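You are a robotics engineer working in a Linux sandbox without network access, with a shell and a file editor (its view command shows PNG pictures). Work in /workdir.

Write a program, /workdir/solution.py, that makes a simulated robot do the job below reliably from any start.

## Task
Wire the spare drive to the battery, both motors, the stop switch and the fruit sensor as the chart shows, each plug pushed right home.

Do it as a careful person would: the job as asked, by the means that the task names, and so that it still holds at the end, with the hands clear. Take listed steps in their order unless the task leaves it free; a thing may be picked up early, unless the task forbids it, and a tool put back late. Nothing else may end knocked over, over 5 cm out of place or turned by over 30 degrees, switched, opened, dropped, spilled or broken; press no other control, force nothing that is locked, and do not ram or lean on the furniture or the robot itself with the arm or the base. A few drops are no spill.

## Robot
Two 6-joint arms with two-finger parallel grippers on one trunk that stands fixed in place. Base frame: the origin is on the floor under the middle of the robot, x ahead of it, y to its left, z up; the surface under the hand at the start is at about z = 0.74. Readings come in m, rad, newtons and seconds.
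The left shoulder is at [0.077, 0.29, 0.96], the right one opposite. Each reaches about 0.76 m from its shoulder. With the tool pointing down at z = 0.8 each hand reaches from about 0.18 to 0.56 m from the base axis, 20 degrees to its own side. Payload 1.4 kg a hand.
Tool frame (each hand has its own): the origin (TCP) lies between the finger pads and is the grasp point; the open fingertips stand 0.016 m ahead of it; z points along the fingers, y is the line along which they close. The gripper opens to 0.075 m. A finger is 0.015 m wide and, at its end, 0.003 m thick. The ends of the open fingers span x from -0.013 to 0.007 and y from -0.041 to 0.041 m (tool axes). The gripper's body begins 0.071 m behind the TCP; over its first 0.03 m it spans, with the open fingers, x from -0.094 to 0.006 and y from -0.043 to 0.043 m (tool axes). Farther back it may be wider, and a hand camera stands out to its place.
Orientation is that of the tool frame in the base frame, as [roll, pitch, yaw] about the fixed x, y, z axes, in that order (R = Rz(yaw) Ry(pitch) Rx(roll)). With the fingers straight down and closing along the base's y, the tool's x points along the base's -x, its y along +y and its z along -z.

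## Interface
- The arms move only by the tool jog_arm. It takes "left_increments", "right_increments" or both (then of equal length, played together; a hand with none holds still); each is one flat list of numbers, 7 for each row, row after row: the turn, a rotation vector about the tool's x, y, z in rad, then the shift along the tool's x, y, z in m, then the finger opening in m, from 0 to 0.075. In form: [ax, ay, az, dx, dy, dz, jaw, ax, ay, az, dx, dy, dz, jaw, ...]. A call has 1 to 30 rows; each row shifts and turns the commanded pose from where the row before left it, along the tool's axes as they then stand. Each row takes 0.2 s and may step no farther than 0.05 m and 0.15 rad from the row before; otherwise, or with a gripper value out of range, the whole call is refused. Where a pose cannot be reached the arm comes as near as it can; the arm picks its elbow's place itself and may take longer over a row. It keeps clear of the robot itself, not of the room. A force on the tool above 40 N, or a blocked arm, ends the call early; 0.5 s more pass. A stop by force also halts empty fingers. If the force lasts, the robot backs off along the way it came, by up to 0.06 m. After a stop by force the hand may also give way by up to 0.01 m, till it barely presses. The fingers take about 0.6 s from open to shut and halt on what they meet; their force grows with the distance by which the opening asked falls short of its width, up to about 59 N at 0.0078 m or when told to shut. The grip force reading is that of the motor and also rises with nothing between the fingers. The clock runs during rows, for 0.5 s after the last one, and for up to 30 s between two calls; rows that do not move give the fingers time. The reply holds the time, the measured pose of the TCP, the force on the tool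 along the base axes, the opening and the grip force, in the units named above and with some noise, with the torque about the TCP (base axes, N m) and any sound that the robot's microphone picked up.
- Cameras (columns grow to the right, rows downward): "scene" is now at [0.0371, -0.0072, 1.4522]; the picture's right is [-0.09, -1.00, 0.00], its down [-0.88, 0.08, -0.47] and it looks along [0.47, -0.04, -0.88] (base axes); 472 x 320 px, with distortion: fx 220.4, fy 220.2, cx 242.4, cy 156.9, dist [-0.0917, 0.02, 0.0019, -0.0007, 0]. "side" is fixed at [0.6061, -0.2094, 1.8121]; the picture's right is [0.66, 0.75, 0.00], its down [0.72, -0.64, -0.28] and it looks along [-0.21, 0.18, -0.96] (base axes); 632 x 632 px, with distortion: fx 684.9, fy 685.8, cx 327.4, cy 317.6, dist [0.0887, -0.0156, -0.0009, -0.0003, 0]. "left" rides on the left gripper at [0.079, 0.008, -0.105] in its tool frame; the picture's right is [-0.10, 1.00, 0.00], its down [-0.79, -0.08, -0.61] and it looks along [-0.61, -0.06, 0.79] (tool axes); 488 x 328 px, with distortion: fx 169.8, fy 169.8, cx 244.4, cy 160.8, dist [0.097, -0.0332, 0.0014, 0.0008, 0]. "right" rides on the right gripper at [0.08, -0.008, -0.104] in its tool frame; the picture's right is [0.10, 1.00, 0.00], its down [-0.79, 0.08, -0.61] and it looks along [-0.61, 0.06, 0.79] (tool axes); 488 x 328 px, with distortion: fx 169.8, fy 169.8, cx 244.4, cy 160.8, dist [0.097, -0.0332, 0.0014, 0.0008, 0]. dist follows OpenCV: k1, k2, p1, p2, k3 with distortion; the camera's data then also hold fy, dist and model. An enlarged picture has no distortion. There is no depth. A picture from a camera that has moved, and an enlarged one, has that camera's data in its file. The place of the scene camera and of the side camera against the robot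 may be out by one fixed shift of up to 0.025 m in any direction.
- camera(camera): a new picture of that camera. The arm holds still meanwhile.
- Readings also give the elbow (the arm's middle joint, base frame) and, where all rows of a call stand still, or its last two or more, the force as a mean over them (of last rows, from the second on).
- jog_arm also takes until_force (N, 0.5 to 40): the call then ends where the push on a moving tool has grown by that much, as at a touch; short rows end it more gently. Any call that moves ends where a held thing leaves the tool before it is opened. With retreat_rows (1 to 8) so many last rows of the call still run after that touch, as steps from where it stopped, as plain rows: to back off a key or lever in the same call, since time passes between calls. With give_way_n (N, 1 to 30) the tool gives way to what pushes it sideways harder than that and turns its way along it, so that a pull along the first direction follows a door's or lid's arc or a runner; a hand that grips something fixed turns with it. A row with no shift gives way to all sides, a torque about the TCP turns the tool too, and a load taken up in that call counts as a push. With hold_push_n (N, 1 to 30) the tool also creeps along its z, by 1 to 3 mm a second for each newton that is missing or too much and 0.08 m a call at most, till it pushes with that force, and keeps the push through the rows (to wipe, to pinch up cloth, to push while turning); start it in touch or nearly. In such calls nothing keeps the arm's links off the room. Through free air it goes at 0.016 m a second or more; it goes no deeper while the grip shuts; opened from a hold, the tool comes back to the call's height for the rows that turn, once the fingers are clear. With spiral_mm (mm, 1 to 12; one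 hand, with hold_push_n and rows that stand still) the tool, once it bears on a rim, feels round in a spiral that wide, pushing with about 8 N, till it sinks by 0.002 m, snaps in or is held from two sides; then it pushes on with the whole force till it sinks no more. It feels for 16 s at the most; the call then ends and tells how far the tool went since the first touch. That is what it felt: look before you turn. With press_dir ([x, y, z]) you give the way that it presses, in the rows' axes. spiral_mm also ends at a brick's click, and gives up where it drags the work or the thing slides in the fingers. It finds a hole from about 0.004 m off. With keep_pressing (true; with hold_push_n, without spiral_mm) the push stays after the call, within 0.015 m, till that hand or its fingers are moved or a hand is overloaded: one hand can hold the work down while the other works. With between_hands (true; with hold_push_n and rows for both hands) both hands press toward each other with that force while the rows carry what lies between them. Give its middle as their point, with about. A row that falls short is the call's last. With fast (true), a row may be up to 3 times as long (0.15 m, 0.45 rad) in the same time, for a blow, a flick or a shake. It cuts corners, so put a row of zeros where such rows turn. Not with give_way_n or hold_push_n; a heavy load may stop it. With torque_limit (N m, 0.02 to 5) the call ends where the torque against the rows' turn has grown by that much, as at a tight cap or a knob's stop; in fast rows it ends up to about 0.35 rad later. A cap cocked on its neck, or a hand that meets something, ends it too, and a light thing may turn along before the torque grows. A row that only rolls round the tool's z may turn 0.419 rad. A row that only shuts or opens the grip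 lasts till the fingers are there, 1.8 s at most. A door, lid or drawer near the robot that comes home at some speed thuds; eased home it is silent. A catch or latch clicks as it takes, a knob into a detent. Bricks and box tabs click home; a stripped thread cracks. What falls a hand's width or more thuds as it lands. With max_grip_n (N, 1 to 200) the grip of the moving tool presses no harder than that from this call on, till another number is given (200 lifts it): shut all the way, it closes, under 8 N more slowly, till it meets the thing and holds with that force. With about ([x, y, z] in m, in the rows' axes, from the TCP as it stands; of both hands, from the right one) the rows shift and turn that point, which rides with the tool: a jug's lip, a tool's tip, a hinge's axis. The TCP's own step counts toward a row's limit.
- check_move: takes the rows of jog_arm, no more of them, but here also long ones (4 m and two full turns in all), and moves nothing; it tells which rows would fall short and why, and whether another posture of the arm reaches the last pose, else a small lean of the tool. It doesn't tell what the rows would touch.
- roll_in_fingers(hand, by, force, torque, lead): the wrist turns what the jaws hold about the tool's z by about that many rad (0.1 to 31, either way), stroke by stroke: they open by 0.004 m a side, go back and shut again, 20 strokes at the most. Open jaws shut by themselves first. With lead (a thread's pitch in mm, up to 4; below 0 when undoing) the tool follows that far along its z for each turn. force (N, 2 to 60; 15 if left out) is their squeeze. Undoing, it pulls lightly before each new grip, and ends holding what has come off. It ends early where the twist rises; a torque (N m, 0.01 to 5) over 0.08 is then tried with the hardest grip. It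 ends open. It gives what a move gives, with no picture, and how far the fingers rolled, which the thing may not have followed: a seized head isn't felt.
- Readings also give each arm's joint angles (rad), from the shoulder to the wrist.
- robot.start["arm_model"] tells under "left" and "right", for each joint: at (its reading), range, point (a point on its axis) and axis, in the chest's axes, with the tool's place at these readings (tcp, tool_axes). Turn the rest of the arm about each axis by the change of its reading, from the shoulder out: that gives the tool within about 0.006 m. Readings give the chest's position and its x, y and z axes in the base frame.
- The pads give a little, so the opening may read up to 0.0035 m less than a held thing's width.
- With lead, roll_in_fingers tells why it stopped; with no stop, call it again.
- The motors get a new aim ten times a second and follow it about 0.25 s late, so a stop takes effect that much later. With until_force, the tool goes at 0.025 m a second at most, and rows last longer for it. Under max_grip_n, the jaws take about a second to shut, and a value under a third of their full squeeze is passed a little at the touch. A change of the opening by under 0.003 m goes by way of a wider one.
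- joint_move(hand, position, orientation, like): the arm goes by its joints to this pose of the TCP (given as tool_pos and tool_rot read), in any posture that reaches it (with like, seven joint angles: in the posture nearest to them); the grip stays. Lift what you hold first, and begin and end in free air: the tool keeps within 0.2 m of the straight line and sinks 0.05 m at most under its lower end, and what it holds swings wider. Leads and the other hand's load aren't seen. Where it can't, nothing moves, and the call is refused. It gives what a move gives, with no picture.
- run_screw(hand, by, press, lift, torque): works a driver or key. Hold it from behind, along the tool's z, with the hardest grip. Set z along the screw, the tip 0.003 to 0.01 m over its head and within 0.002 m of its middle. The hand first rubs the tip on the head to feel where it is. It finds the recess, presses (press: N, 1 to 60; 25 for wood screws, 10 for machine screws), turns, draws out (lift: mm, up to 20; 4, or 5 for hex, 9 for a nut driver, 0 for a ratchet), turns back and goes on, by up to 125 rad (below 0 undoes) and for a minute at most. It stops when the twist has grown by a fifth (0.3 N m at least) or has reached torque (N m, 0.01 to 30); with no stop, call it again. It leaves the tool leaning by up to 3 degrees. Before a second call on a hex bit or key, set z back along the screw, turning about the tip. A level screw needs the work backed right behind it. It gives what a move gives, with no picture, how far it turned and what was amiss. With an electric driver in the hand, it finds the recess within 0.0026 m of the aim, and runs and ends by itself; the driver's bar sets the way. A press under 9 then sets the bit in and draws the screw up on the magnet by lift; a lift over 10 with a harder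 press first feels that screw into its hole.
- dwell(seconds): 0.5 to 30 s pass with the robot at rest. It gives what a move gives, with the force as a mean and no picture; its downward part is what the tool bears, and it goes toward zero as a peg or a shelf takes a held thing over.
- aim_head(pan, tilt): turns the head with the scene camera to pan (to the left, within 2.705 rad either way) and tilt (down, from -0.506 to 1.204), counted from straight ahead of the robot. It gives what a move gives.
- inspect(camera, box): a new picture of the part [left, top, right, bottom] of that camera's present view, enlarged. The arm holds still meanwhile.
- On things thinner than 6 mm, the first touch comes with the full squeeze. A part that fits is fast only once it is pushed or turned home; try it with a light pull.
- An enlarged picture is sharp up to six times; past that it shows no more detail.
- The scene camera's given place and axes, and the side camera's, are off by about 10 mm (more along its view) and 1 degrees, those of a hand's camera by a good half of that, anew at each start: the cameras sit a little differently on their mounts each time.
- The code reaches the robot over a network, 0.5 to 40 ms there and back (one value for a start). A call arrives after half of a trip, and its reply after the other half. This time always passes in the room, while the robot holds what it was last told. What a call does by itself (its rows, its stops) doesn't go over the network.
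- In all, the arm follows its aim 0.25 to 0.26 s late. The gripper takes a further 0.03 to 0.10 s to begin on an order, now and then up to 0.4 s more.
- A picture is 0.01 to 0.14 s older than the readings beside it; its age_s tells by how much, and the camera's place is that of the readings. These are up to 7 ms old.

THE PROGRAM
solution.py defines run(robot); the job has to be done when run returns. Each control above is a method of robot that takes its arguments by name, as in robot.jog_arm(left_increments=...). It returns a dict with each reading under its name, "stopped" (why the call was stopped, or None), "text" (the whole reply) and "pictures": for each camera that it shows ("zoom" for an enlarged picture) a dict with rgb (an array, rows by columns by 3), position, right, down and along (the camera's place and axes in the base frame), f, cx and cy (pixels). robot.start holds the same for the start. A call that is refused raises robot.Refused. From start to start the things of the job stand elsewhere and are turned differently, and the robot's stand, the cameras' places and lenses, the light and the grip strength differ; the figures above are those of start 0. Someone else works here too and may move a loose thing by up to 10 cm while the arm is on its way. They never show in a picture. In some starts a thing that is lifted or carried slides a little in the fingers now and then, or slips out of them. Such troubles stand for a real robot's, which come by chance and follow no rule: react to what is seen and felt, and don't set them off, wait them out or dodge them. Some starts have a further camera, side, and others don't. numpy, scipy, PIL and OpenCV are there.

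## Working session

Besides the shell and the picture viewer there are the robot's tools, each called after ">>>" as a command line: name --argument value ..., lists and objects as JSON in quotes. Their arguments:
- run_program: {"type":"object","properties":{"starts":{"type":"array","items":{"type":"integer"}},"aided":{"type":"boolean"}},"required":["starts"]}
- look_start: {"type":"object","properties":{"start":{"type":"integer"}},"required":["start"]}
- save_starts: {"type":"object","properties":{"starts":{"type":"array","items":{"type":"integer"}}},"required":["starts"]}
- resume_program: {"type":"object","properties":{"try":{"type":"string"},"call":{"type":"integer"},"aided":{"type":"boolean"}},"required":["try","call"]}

Start 0 reads:
time_s: 0.0
left_tool_pos: [0.3102, 0.1198, 0.993]
left_tool_rot: [-3.127, 0.002, 3.135]
left_ft_force: [0.2, -0.3, -0.2]
left_moment: [-0.06, 0.0, 0.02]
left_grip_width: 0.075
left_grip_force: 0.0
left_joint angles: [0.545, 0.274, 0.0, 1.461, 1.398, 1.56, 0.538]
left_elbow: [0.1379, 0.253, 1.2142]
right_tool_pos: [0.3003, -0.1408, 1.0225]
right_tool_rot: [3.128, -0.002, -3.133]
right_ft_force: [-0.5, -0.5, 0.6]
right_moment: [0.0, -0.01, 0.01]
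right_grip_width: 0.075
right_grip_force: 0.0
right_joint angles: [0.504, 0.216, 0.0, 1.415, 1.504, 1.557, 0.496]
right_elbow: [0.1271, -0.2631, 1.218]
chest position: [0.0001, -0.0001, 0.9599]
chest axes: [[1.0, 0.0, 0.0], [0.0, 1.0, 0.0], [0.0, 0.0, 1.0]]
head pan, tilt: [-0.087, 1.079]
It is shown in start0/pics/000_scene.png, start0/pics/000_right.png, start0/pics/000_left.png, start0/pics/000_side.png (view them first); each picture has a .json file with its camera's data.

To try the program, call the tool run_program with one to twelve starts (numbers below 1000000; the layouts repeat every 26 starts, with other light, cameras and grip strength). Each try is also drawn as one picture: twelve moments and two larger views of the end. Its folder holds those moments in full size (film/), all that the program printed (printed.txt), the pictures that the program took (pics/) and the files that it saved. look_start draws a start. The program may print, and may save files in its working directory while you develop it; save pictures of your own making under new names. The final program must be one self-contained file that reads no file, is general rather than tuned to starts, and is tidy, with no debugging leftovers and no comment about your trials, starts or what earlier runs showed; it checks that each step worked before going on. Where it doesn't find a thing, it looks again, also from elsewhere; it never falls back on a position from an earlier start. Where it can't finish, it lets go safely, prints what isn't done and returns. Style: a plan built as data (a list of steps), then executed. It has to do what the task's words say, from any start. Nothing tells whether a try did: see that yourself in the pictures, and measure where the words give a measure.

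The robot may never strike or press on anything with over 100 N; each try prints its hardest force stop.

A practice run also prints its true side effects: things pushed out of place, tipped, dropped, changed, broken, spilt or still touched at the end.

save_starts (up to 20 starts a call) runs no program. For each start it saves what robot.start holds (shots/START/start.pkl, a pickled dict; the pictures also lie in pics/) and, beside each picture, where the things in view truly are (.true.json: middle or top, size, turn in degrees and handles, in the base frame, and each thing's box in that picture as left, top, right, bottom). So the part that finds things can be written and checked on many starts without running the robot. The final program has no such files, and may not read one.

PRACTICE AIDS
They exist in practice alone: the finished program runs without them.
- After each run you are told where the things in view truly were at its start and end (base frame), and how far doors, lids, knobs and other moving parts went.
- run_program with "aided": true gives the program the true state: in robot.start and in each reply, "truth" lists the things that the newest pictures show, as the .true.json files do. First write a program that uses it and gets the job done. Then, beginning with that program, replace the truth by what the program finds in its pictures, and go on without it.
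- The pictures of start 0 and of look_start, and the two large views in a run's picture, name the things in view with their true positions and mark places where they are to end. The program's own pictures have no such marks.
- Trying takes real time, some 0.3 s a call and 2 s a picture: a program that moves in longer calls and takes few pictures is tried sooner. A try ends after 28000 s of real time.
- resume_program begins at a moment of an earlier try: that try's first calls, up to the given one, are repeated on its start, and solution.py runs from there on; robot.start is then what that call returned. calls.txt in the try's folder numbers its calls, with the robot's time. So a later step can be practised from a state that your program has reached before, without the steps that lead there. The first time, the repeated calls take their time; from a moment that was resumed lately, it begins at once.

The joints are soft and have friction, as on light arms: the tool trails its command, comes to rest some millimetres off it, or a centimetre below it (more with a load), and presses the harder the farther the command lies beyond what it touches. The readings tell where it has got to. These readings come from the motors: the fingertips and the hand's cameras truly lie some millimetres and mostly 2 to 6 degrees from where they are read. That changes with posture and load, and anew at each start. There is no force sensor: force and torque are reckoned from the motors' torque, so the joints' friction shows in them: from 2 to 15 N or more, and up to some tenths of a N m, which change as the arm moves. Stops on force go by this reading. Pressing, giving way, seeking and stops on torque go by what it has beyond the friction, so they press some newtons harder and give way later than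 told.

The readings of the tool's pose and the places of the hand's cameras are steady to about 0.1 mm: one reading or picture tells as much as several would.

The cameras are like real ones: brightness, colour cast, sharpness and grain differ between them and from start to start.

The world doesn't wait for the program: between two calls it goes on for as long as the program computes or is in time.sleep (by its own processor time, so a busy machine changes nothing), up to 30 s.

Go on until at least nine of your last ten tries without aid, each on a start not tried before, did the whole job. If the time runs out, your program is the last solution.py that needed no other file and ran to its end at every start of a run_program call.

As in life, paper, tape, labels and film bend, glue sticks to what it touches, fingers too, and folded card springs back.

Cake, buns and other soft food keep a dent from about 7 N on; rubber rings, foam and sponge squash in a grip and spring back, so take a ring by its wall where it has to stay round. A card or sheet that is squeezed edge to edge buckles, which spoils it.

```bash
cd /workdir; ls -laR . | head -50; cat start0/pics/*.json; nproc; free -g; python3 -c "import cv2, scipy, numpy; print(cv2.__version__, scipy.__version__, numpy.__version__)"
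```

```text
.:
total 16
drwxr-xr-x  4 agent agent 4096 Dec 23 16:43 .
drwxr-xr-x 22 root  root  4096 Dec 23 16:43 ..
drwxr-xr-x  2 agent agent 4096 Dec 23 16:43 pics
drwxr-xr-x  3 agent agent 4096 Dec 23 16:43 start0

./pics:
total 8
drwxr-xr-x 2 agent agent 4096 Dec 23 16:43 .
drwxr-xr-x 4 agent agent 4096 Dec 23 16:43 ..

./start0:
total 12
drwxr-xr-x 3 agent agent 4096 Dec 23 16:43 .
drwxr-xr-x 4 agent agent 4096 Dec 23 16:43 ..
drwxr-xr-x 2 agent agent 4096 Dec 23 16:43 pics

./start0/pics:
total 1400
drwxr-xr-x 2 agent agent   4096 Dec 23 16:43 .
drwxr-xr-x 3 agent agent   4096 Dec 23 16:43 ..
-rw-r--r-- 1 agent agent    275 Jan  1  1970 000_left.json
-rw-r--r-- 1 agent agent 239963 Jan  1  1970 000_left.png
-rw-r--r-- 1 agent agent    275 Jan  1  1970 000_right.json
-rw-r--r-- 1 agent agent 243626 Jan  1  1970 000_right.png
-rw-r--r-- 1 agent agent    277 Jan  1  1970 000_scene.json
-rw-r--r-- 1 agent agent 224106 Jan  1  1970 000_scene.png
-rw-r--r-- 1 agent agent    274 Jan  1  1970 000_side.json
-rw-r--r-- 1 agent agent 693527 Jan  1  1970 000_side.png
{"position": [0.2314, 0.1288, 1.0967], "right": [0.1069, 0.9942, -0.015], "down": [0.786, -0.0753, 0.6136], "along": [0.6089, -0.0774, -0.7895], "f": 169.8, "cx": 244.4, "cy": 160.8, "fy": 169.8, "dist": [0.097, -0.0332, 0.0014, 0.0008, 0], "model": "radial", "age_s": 0.088}{"position": [0.2202, -0.151, 1.1264], "right": [-0.1041, 0.9945, 0.0137], "down": [0.7889, 0.0742, 0.6101], "along": [0.6058, 0.0743, -0.7922], "f": 169.8, "cx": 244.4, "cy": 160.8, "fy": 169.8, "dist": [0.097, -0.0332, 0.0014, 0.0008, 0], "model": "radial", "age_s": 0.107}{"position": [0.0371, -0.0072, 1.4522], "right": [-0.0863, -0.9963, 0.0], "down": [-0.8782, 0.0761, -0.4723], "along": [0.4705, -0.0408, -0.8814], "f": 220.4, "cx": 242.4,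 "cy": 156.9, "fy": 220.2, "dist": [-0.0917, 0.02, 0.0019, -0.0007, 0], "model": "radial", "age_s": 0.085}{"position": [0.6061, -0.2094, 1.8121], "right": [0.6626, 0.749, 0.0], "down": [0.72, -0.637, -0.2753], "along": [-0.2062, 0.1824, -0.9613], "f": 684.9, "cx": 327.4, "cy": 317.6, "fy": 685.8, "dist": [0.0887, -0.0156, -0.0009, -0.0003, 0], "model": "radial", "age_s": 0.093}2
               total        used        free      shared  buff/cache   available
Mem:               3           0           3           0           0           3
Swap:              0           0           0
4.12.0 1.16.1 2.3.5
```

View /workdir/start0/pics/000_scene.png

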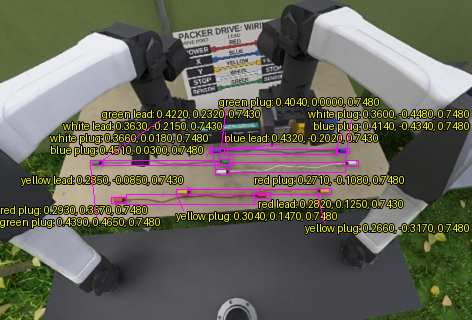

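View /workdir/start0/pics/000_side.png

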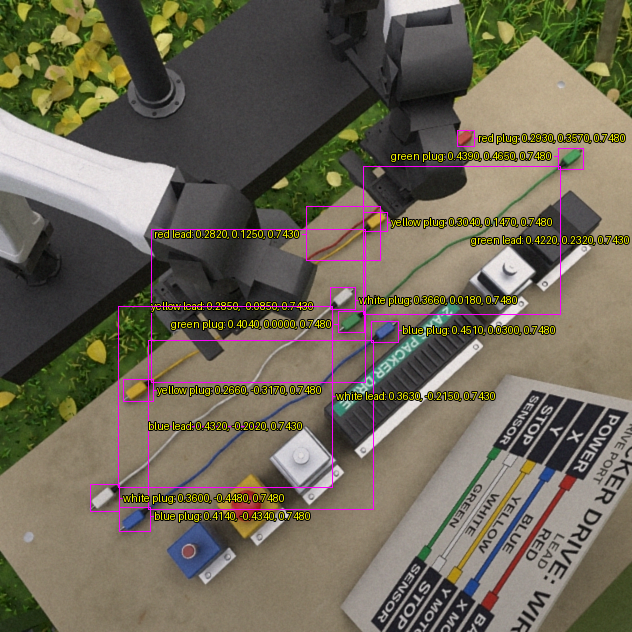

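View /workdir/start0/pics/000_left.png

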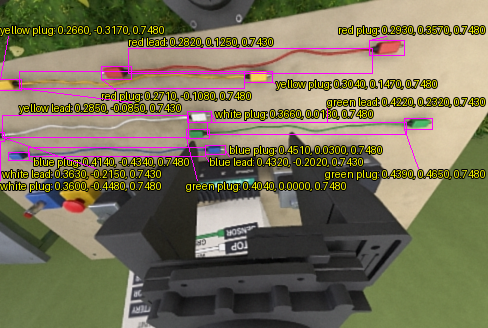

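View /workdir/start0/pics/000_right.png

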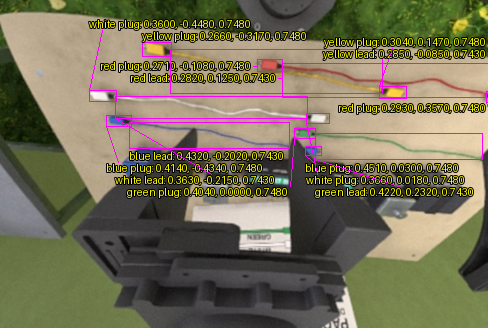

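>>> save_starts --starts '[0,1,2,3,4,5,6,7,8,9,10,11,12,13,14,15,16,17,18,19]'

```text
shots/0: start.pkl, pics/000_scene.true.json, pics/000_right.true.json, pics/000_left.true.json, pics/000_side.true.json
shots/1: start.pkl, pics/000_scene.true.json, pics/000_right.true.json, pics/000_left.true.json, pics/000_side.true.json
shots/2: start.pkl, pics/000_scene.true.json, pics/000_right.true.json, pics/000_left.true.json, pics/000_side.true.json
shots/3: start.pkl, pics/000_scene.true.json, pics/000_right.true.json, pics/000_left.true.json, pics/000_side.true.json
shots/4: start.pkl, pics/000_scene.true.json, pics/000_right.true.json, pics/000_left.true.json, pics/000_side.true.json
shots/5: start.pkl, pics/000_scene.true.json, pics/000_right.true.json, pics/000_left.true.json, pics/000_side.true.json
shots/6: start.pkl, pics/000_scene.true.json, pics/000_right.true.json, pics/000_left.true.json, pics/000_side.true.json
shots/7: start.pkl, pics/000_scene.true.json, pics/000_right.true.json, pics/000_left.true.json, pics/000_side.true.json
shots/8: start.pkl, pics/000_scene.true.json, pics/000_right.true.json, pics/000_left.true.json, pics/000_side.true.json
shots/9: start.pkl, pics/000_scene.true.json, pics/000_right.true.json, pics/000_left.true.json, pics/000_side.true.json
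shots/10: start.pkl, pics/000_scene.true.json, pics/000_right.true.json, pics/000_left.true.json, pics/000_side.true.json
shots/11: start.pkl, pics/000_scene.true.json, pics/000_right.true.json, pics/000_left.true.json, pics/000_side.true.json
shots/12: start.pkl, pics/000_scene.true.json, pics/000_right.true.json, pics/000_left.true.json, pics/000_side.true.json
shots/13: start.pkl, pics/000_scene.true.json, pics/000_right.true.json, pics/000_left.true.json, pics/000_side.true.json
shots/14: start.pkl, pics/000_scene.true.json, pics/000_right.true.json, pics/000_left.true.json, pics/000_side.true.json
shots/15: start.pkl, pics/000_scene.true.json, pics/000_right.true.json, pics/000_left.true.json, pics/000_side.true.json
shots/16: start.pkl, pics/000_scene.true.json, pics/000_right.true.json, pics/000_left.true.json, pics/000_side.true.json
shots/17: start.pkl, pics/000_scene.true.json, pics/000_right.true.json, pics/000_left.true.json, pics/000_side.true.json
shots/18: start.pkl, pics/000_scene.true.json, pics/000_right.true.json, pics/000_left.true.json, pics/000_side.true.json
shots/19: start.pkl, pics/000_scene.true.json, pics/000_right.true.json, pics/000_left.true.json, pics/000_side.true.json
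```

>>> save_starts --starts '[20,21,22,23,24,25]'

```text
shots/20: start.pkl, pics/000_scene.true.json, pics/000_right.true.json, pics/000_left.true.json, pics/000_side.true.json
shots/21: start.pkl, pics/000_scene.true.json, pics/000_right.true.json, pics/000_left.true.json, pics/000_side.true.json
shots/22: start.pkl, pics/000_scene.true.json, pics/000_right.true.json, pics/000_left.true.json, pics/000_side.true.json
shots/23: start.pkl, pics/000_scene.true.json, pics/000_right.true.json, pics/000_left.true.json, pics/000_side.true.json
shots/24: start.pkl, pics/000_scene.true.json, pics/000_right.true.json, pics/000_left.true.json, pics/000_side.true.json
shots/25: start.pkl, pics/000_scene.true.json, pics/000_right.true.json, pics/000_left.true.json, pics/000_side.true.json
```

```bash
cd /workdir; ls shots/0 shots/0/pics; cat shots/0/pics/000_side.true.json; echo; python3 -c "
import pickle
d=pickle.load(open('shots/0/start.pkl','rb'))
for k,v in d.items():
    if k=='pictures':
        for c,p in v.items(): print(c,{a:(b.shape if a=='rgb' else b) for a,b in p.items()})
    else: print(k,v)
"
```

```text
shots/0:
pics
start.pkl

shots/0/pics:
000_left.json
000_left.png
000_left.true.json
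000_right.json
000_right.png
000_right.true.json
000_scene.json
000_scene.png
000_scene.true.json
000_side.json
000_side.png
000_side.true.json
{"time_s": 0.0, "things": [{"name": "red lead", "centre": [0.282, 0.125, 0.743], "corners": [[0.292, 0.335, 0.748], [0.272, -0.085, 0.748], [0.272, -0.085, 0.748], [0.292, 0.335, 0.748]], "top_z": 0.748, "box": [306, 206, 380, 260]}, {"name": "red plug", "centre": [0.293, 0.357, 0.748], "size": [0.016, 0.016, 0.05], "yaw": 135.0, "tilt": 90, "foot_top_z": [0.74, 0.756], "box": [457, 130, 474, 146]}, {"name": "red plug", "centre": [0.271, -0.108, 0.748], "size": [0.016, 0.016, 0.05], "yaw": 51.0, "tilt": 90, "foot_top_z": [0.74, 0.756]}, {"name": "blue lead", "centre": [0.432, -0.202, 0.743], "corners": [[0.449, 0.008, 0.748], [0.416, -0.411, 0.748], [0.416, -0.411, 0.748], [0.449, 0.008, 0.748]], "top_z": 0.748, "box": [148, 340, 373, 509]}, {"name": "blue plug", "centre": [0.451, 0.03, 0.748], "size": [0.016, 0.016, 0.05], "yaw": 39.0, "tilt": 90, "foot_top_z": [0.74, 0.756], "box": [371, 321, 398, 342]}, {"name": "blue plug", "centre": [0.414, -0.434, 0.748], "size": [0.016, 0.016, 0.05], "yaw": 119.0, "tilt": 90, "foot_top_z": [0.74, 0.756], "box": [119, 507, 150, 531]}, {"name": "yellow lead", "centre": [0.285, -0.085, 0.743], "corners": [[0.303, 0.124, 0.748], [0.268, -0.294, 0.748], [0.268, -0.294, 0.748], [0.303, 0.124, 0.748]], "top_z": 0.748, "box": [151, 229, 365, 382]}, {"name": "yellow plug", "centre": [0.304, 0.147, 0.748], "size": [0.016, 0.016, 0.05], "yaw": 105.0, "tilt": 90, "foot_top_z": [0.74, 0.756], "box": [363, 212, 387, 231]}, {"name": "yellow plug", "centre": [0.266, -0.317, 0.748], "size": [0.016, 0.016, 0.05], "yaw": 143.0, "tilt": 90, "foot_top_z": [0.74, 0.756], "box": [123, 379, 153, 401]}, {"name": "white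 lead", "centre": [0.363, -0.215, 0.743], "corners": [[0.365, -0.005, 0.748], [0.361, -0.425, 0.748], [0.361, -0.425, 0.748], [0.365, -0.005, 0.748]], "top_z": 0.748, "box": [118, 306, 332, 487]}, {"name": "white plug", "centre": [0.366, 0.018, 0.748], "size": [0.016, 0.016, 0.05], "yaw": 82.0, "tilt": 90, "foot_top_z": [0.74, 0.756], "box": [330, 287, 355, 309]}, {"name": "white plug", "centre": [0.36, -0.448, 0.748], "size": [0.016, 0.016, 0.05], "yaw": 51.0, "tilt": 90, "foot_top_z": [0.74, 0.756], "box": [90, 484, 119, 511]}, {"name": "green lead", "centre": [0.422, 0.232, 0.743], "corners": [[0.437, 0.442, 0.748], [0.406, 0.023, 0.748], [0.406, 0.023, 0.748], [0.437, 0.442, 0.748]], "top_z": 0.748, "box": [363, 166, 560, 314]}, {"name": "green plug", "centre": [0.439, 0.465, 0.748], "size": [0.016, 0.016, 0.05], "yaw": 60.0, "tilt": 90, "foot_top_z": [0.74, 0.756], "box": [558, 148, 583, 169]}, {"name": "green plug", "centre": [0.404, 0.0, 0.748], "size": [0.016, 0.016, 0.05], "yaw": 64.0, "tilt": 90, "foot_top_z": [0.74, 0.756], "box": [338, 311, 364, 332]}]}
stopped None
text time_s: 0.0
left_tool_pos: [0.3102, 0.1198, 0.993]
left_tool_rot: [-3.127, 0.002, 3.135]
left_ft_force: [0.2, -0.3, -0.2]
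left_moment: [-0.06, 0.0, 0.02]
left_grip_width: 0.075
left_grip_force: 0.0
left_joint angles: [0.545, 0.274, 0.0, 1.461, 1.398, 1.56, 0.538]
left_elbow: [0.1379, 0.253, 1.2142]
right_tool_pos: [0.3003, -0.1408, 1.0225]
right_tool_rot: [3.128, -0.002, -3.133]
right_ft_force: [-0.5, -0.5, 0.6]
right_moment: [0.0, -0.01, 0.01]
right_grip_width: 0.075
right_grip_force: 0.0
right_joint angles: [0.504, 0.216, 0.0, 1.415, 1.504, 1.557, 0.496]
right_elbow: [0.1271, -0.2631, 1.218]
chest position: [0.0001, -0.0001, 0.9599]
chest axes: [[1.0, 0.0, 0.0], [0.0, 1.0, 0.0], [0.0, 0.0, 1.0]]
head pan, tilt: [-0.087, 1.079]
time_s 0.0
left_tool_pos [0.3102, 0.1198, 0.993]
left_tool_rot [-3.127, 0.002, 3.135]
left_ft_force [0.2, -0.3, -0.2]
left_moment [-0.06, 0.0, 0.02]
left_grip_width 0.075
left_grip_force 0.0
left_joint angles [0.545, 0.274, 0.0, 1.461, 1.398, 1.56, 0.538]
left_elbow [0.1379, 0.253, 1.2142]
right_tool_pos [0.3003, -0.1408, 1.0225]
right_tool_rot [3.128, -0.002, -3.133]
right_ft_force [-0.5, -0.5, 0.6]
right_moment [0.0, -0.01, 0.01]
right_grip_width 0.075
right_grip_force 0.0
right_joint angles [0.504, 0.216, 0.0, 1.415, 1.504, 1.557, 0.496]
right_elbow [0.1271, -0.2631, 1.218]
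chest position [0.0001, -0.0001, 0.9599]
chest axes [[1.0, 0.0, 0.0], [0.0, 1.0, 0.0], [0.0, 0.0, 1.0]]
head pan, tilt [-0.087, 1.079]
scene {'position': array([ 0.0371, -0.0072,  1.4522]), 'right': array([-0.0863, -0.9963,  0.    ]), 'down': array([-0.8782,  0.0761, -0.4723]), 'along': array([ 0.4705, -0.0408, -0.8814]), 'f': 220.4, 'cx': 242.4, 'cy': 156.9, 'fy': 220.2, 'dist': array([-0.0917,  0.02  ,  0.0019, -0.0007,  0.    ]), 'model': 'radial', 'age_s': 0.085, 'rgb': (320, 472, 3)}
right {'position': array([ 0.2202, -0.151 ,  1.1264]), 'right': array([-0.1041,  0.9945,  0.0137]), 'down': array([0.7889, 0.0742, 0.6101]), 'along': array([ 0.6058,  0.0743, -0.7922]), 'f': 169.8, 'cx': 244.4, 'cy': 160.8, 'fy': 169.8, 'dist': array([ 0.097 , -0.0332,  0.0014,  0.0008,  0.    ]), 'model': 'radial', 'age_s': 0.107, 'rgb': (328, 488, 3)}
left {'position': array([0.2314, 0.1288, 1.0967]), 'right': array([ 0.1069,  0.9942, -0.015 ]), 'down': array([ 0.786 , -0.0753,  0.6136]), 'along': array([ 0.6089, -0.0774, -0.7895]), 'f': 169.8, 'cx': 244.4, 'cy': 160.8, 'fy': 169.8, 'dist': array([ 0.097 , -0.0332,  0.0014,  0.0008,  0.    ]), 'model': 'radial', 'age_s': 0.088, 'rgb': (328, 488, 3)}
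side {'position': array([ 0.6061, -0.2094,  1.8121]), 'right': array([0.6626, 0.749 , 0.    ]), 'down': array([ 0.72  , -0.637 , -0.2753]), 'along': array([-0.2062,  0.1824, -0.9613]), 'f': 684.9, 'cx': 327.4, 'cy': 317.6, 'fy': 685.8, 'dist': array([ 0.0887, -0.0156, -0.0009, -0.0003,  0.    ]), 'model': 'radial', 'age_s': 0.093, 'rgb': (632, 632, 3)}
arm_model {'left': {'at': [0.54507, 0.27384, 0.0, 1.46067, 1.39801, 1.55998, 0.53756], 'range': [[-2.58309, 3.01942], [-1.53589, 2.05949], [0.0, 0.0], [0.03491, 3.05433], [-1.53589, 1.53589], [0.03491, 3.10669], [-2.05949, 2.05949]], 'point': [[0.06, 0.3, -0.0409], [0.0771, 0.2896, 0.0], [0.0771, 0.2896, 0.0], [0.1381, 0.2526, 0.2542], [0.3532, 0.1222, 0.2734], [0.3876, 0.1014, 0.1998], [0.3539, 0.1213, 0.1641]], 'axis': [[0.0, 0.0, -1.0], [0.5185, 0.855, 0.0], [0.0, 0.0, 0.0], [0.5185, 0.855, 0.0], [0.5185, 0.855, 0.0], [0.855, -0.5185, 0.0091], [-0.0022, 0.0139, 0.9999]], 'slides': [False, False, False, False, False, False, False], 'tcp': [0.3101, 0.1199, 0.033], 'tool_axes': [[-1.0, 0.0077, -0.0023], [0.0077, 0.9999, -0.0139], [0.0022, -0.0139, -0.9999]]}, 'right': {'at': [0.50405, 0.21642, 0.0, 1.41511, 1.505, 1.55718, 0.49602], 'range': [[-2.58309, 3.01942], [-1.53589, 2.05949], [0.0, 0.0], [0.03491, 3.05433], [-1.53589, 1.53589], [0.03491, 3.10669], [-2.05949, 2.05949]], 'point': [[0.06, -0.3, -0.0409], [0.0775, -0.2903, 0.0], [0.0775, -0.2903, 0.0], [0.1271, -0.2629, 0.2578], [0.3445, -0.143, 0.3028], [0.3794, -0.1238, 0.229], [0.3447, -0.1424, 0.1935]], 'axis': [[0.0, 0.0, 1.0], [-0.483, 0.8756, 0.0], [0.0, 0.0, 0.0], [-0.483, 0.8756, 0.0], [-0.483, 0.8756, 0.0], [-0.8756, -0.483, -0.005], [-0.0022, 0.0143, -0.9999]], 'slides': [False, False, False, False, False, False, False], 'tcp': [0.3004, -0.1409, 0.0626], 'tool_axes':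 [[-1.0, -0.0082, 0.0021], [-0.0082, 0.9999, 0.0143], [-0.0022, 0.0143, -0.9999]]}}
```

View /workdir/shots/0/pics/000_side.png

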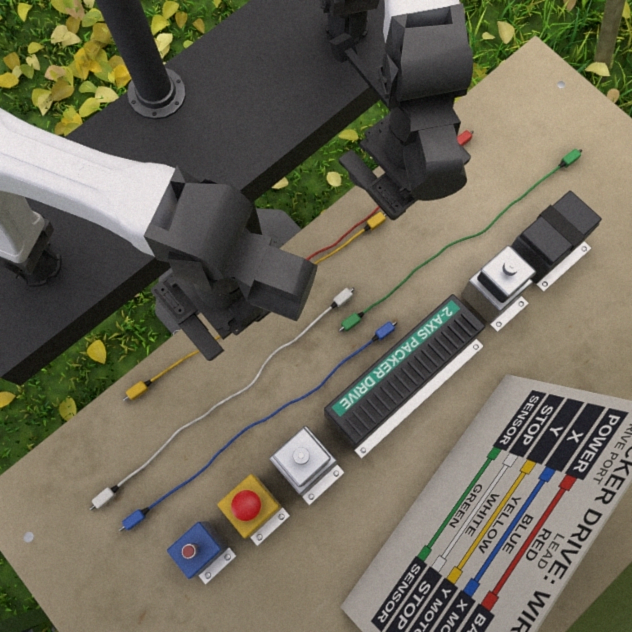

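```bash
cd /workdir; mkdir -p v; cat > mont.py <<'E'
import sys,cv2,numpy as np
def mont(ims,cols):
    h=max(i.shape[0] for i in ims); w=max(i.shape[1] for i in ims)
    rows=(len(ims)+cols-1)//cols
    o=np.zeros((rows*h,cols*w,3),np.uint8)
    for k,i in enumerate(ims):
        o[k//cols*h:k//cols*h+i.shape[0],k%cols*w:k%cols*w+i.shape[1]]=i
    return o
if __name__=='__main__':
    out=sys.argv[1];cols=int(sys.argv[2]);sc=float(sys.argv[3])
    ims=[cv2.imread(f) for f in sys.argv[4:]]
    ims=[cv2.resize(i,None,fx=sc,fy=sc,interpolation=cv2.INTER_AREA if sc<1 else cv2.INTER_CUBIC) for i in ims]
    cv2.imwrite(out,mont(ims,cols))
E
python3 mont.py v/a.png 3 1 shots/{0,1,2,3,4,5,6,7,8,9,10,11}/pics/000_scene.png
python3 mont.py v/b.png 3 0.8 shots/{1,2,3,4,5,6}/pics/000_side.png
```

```text
(no output)
```

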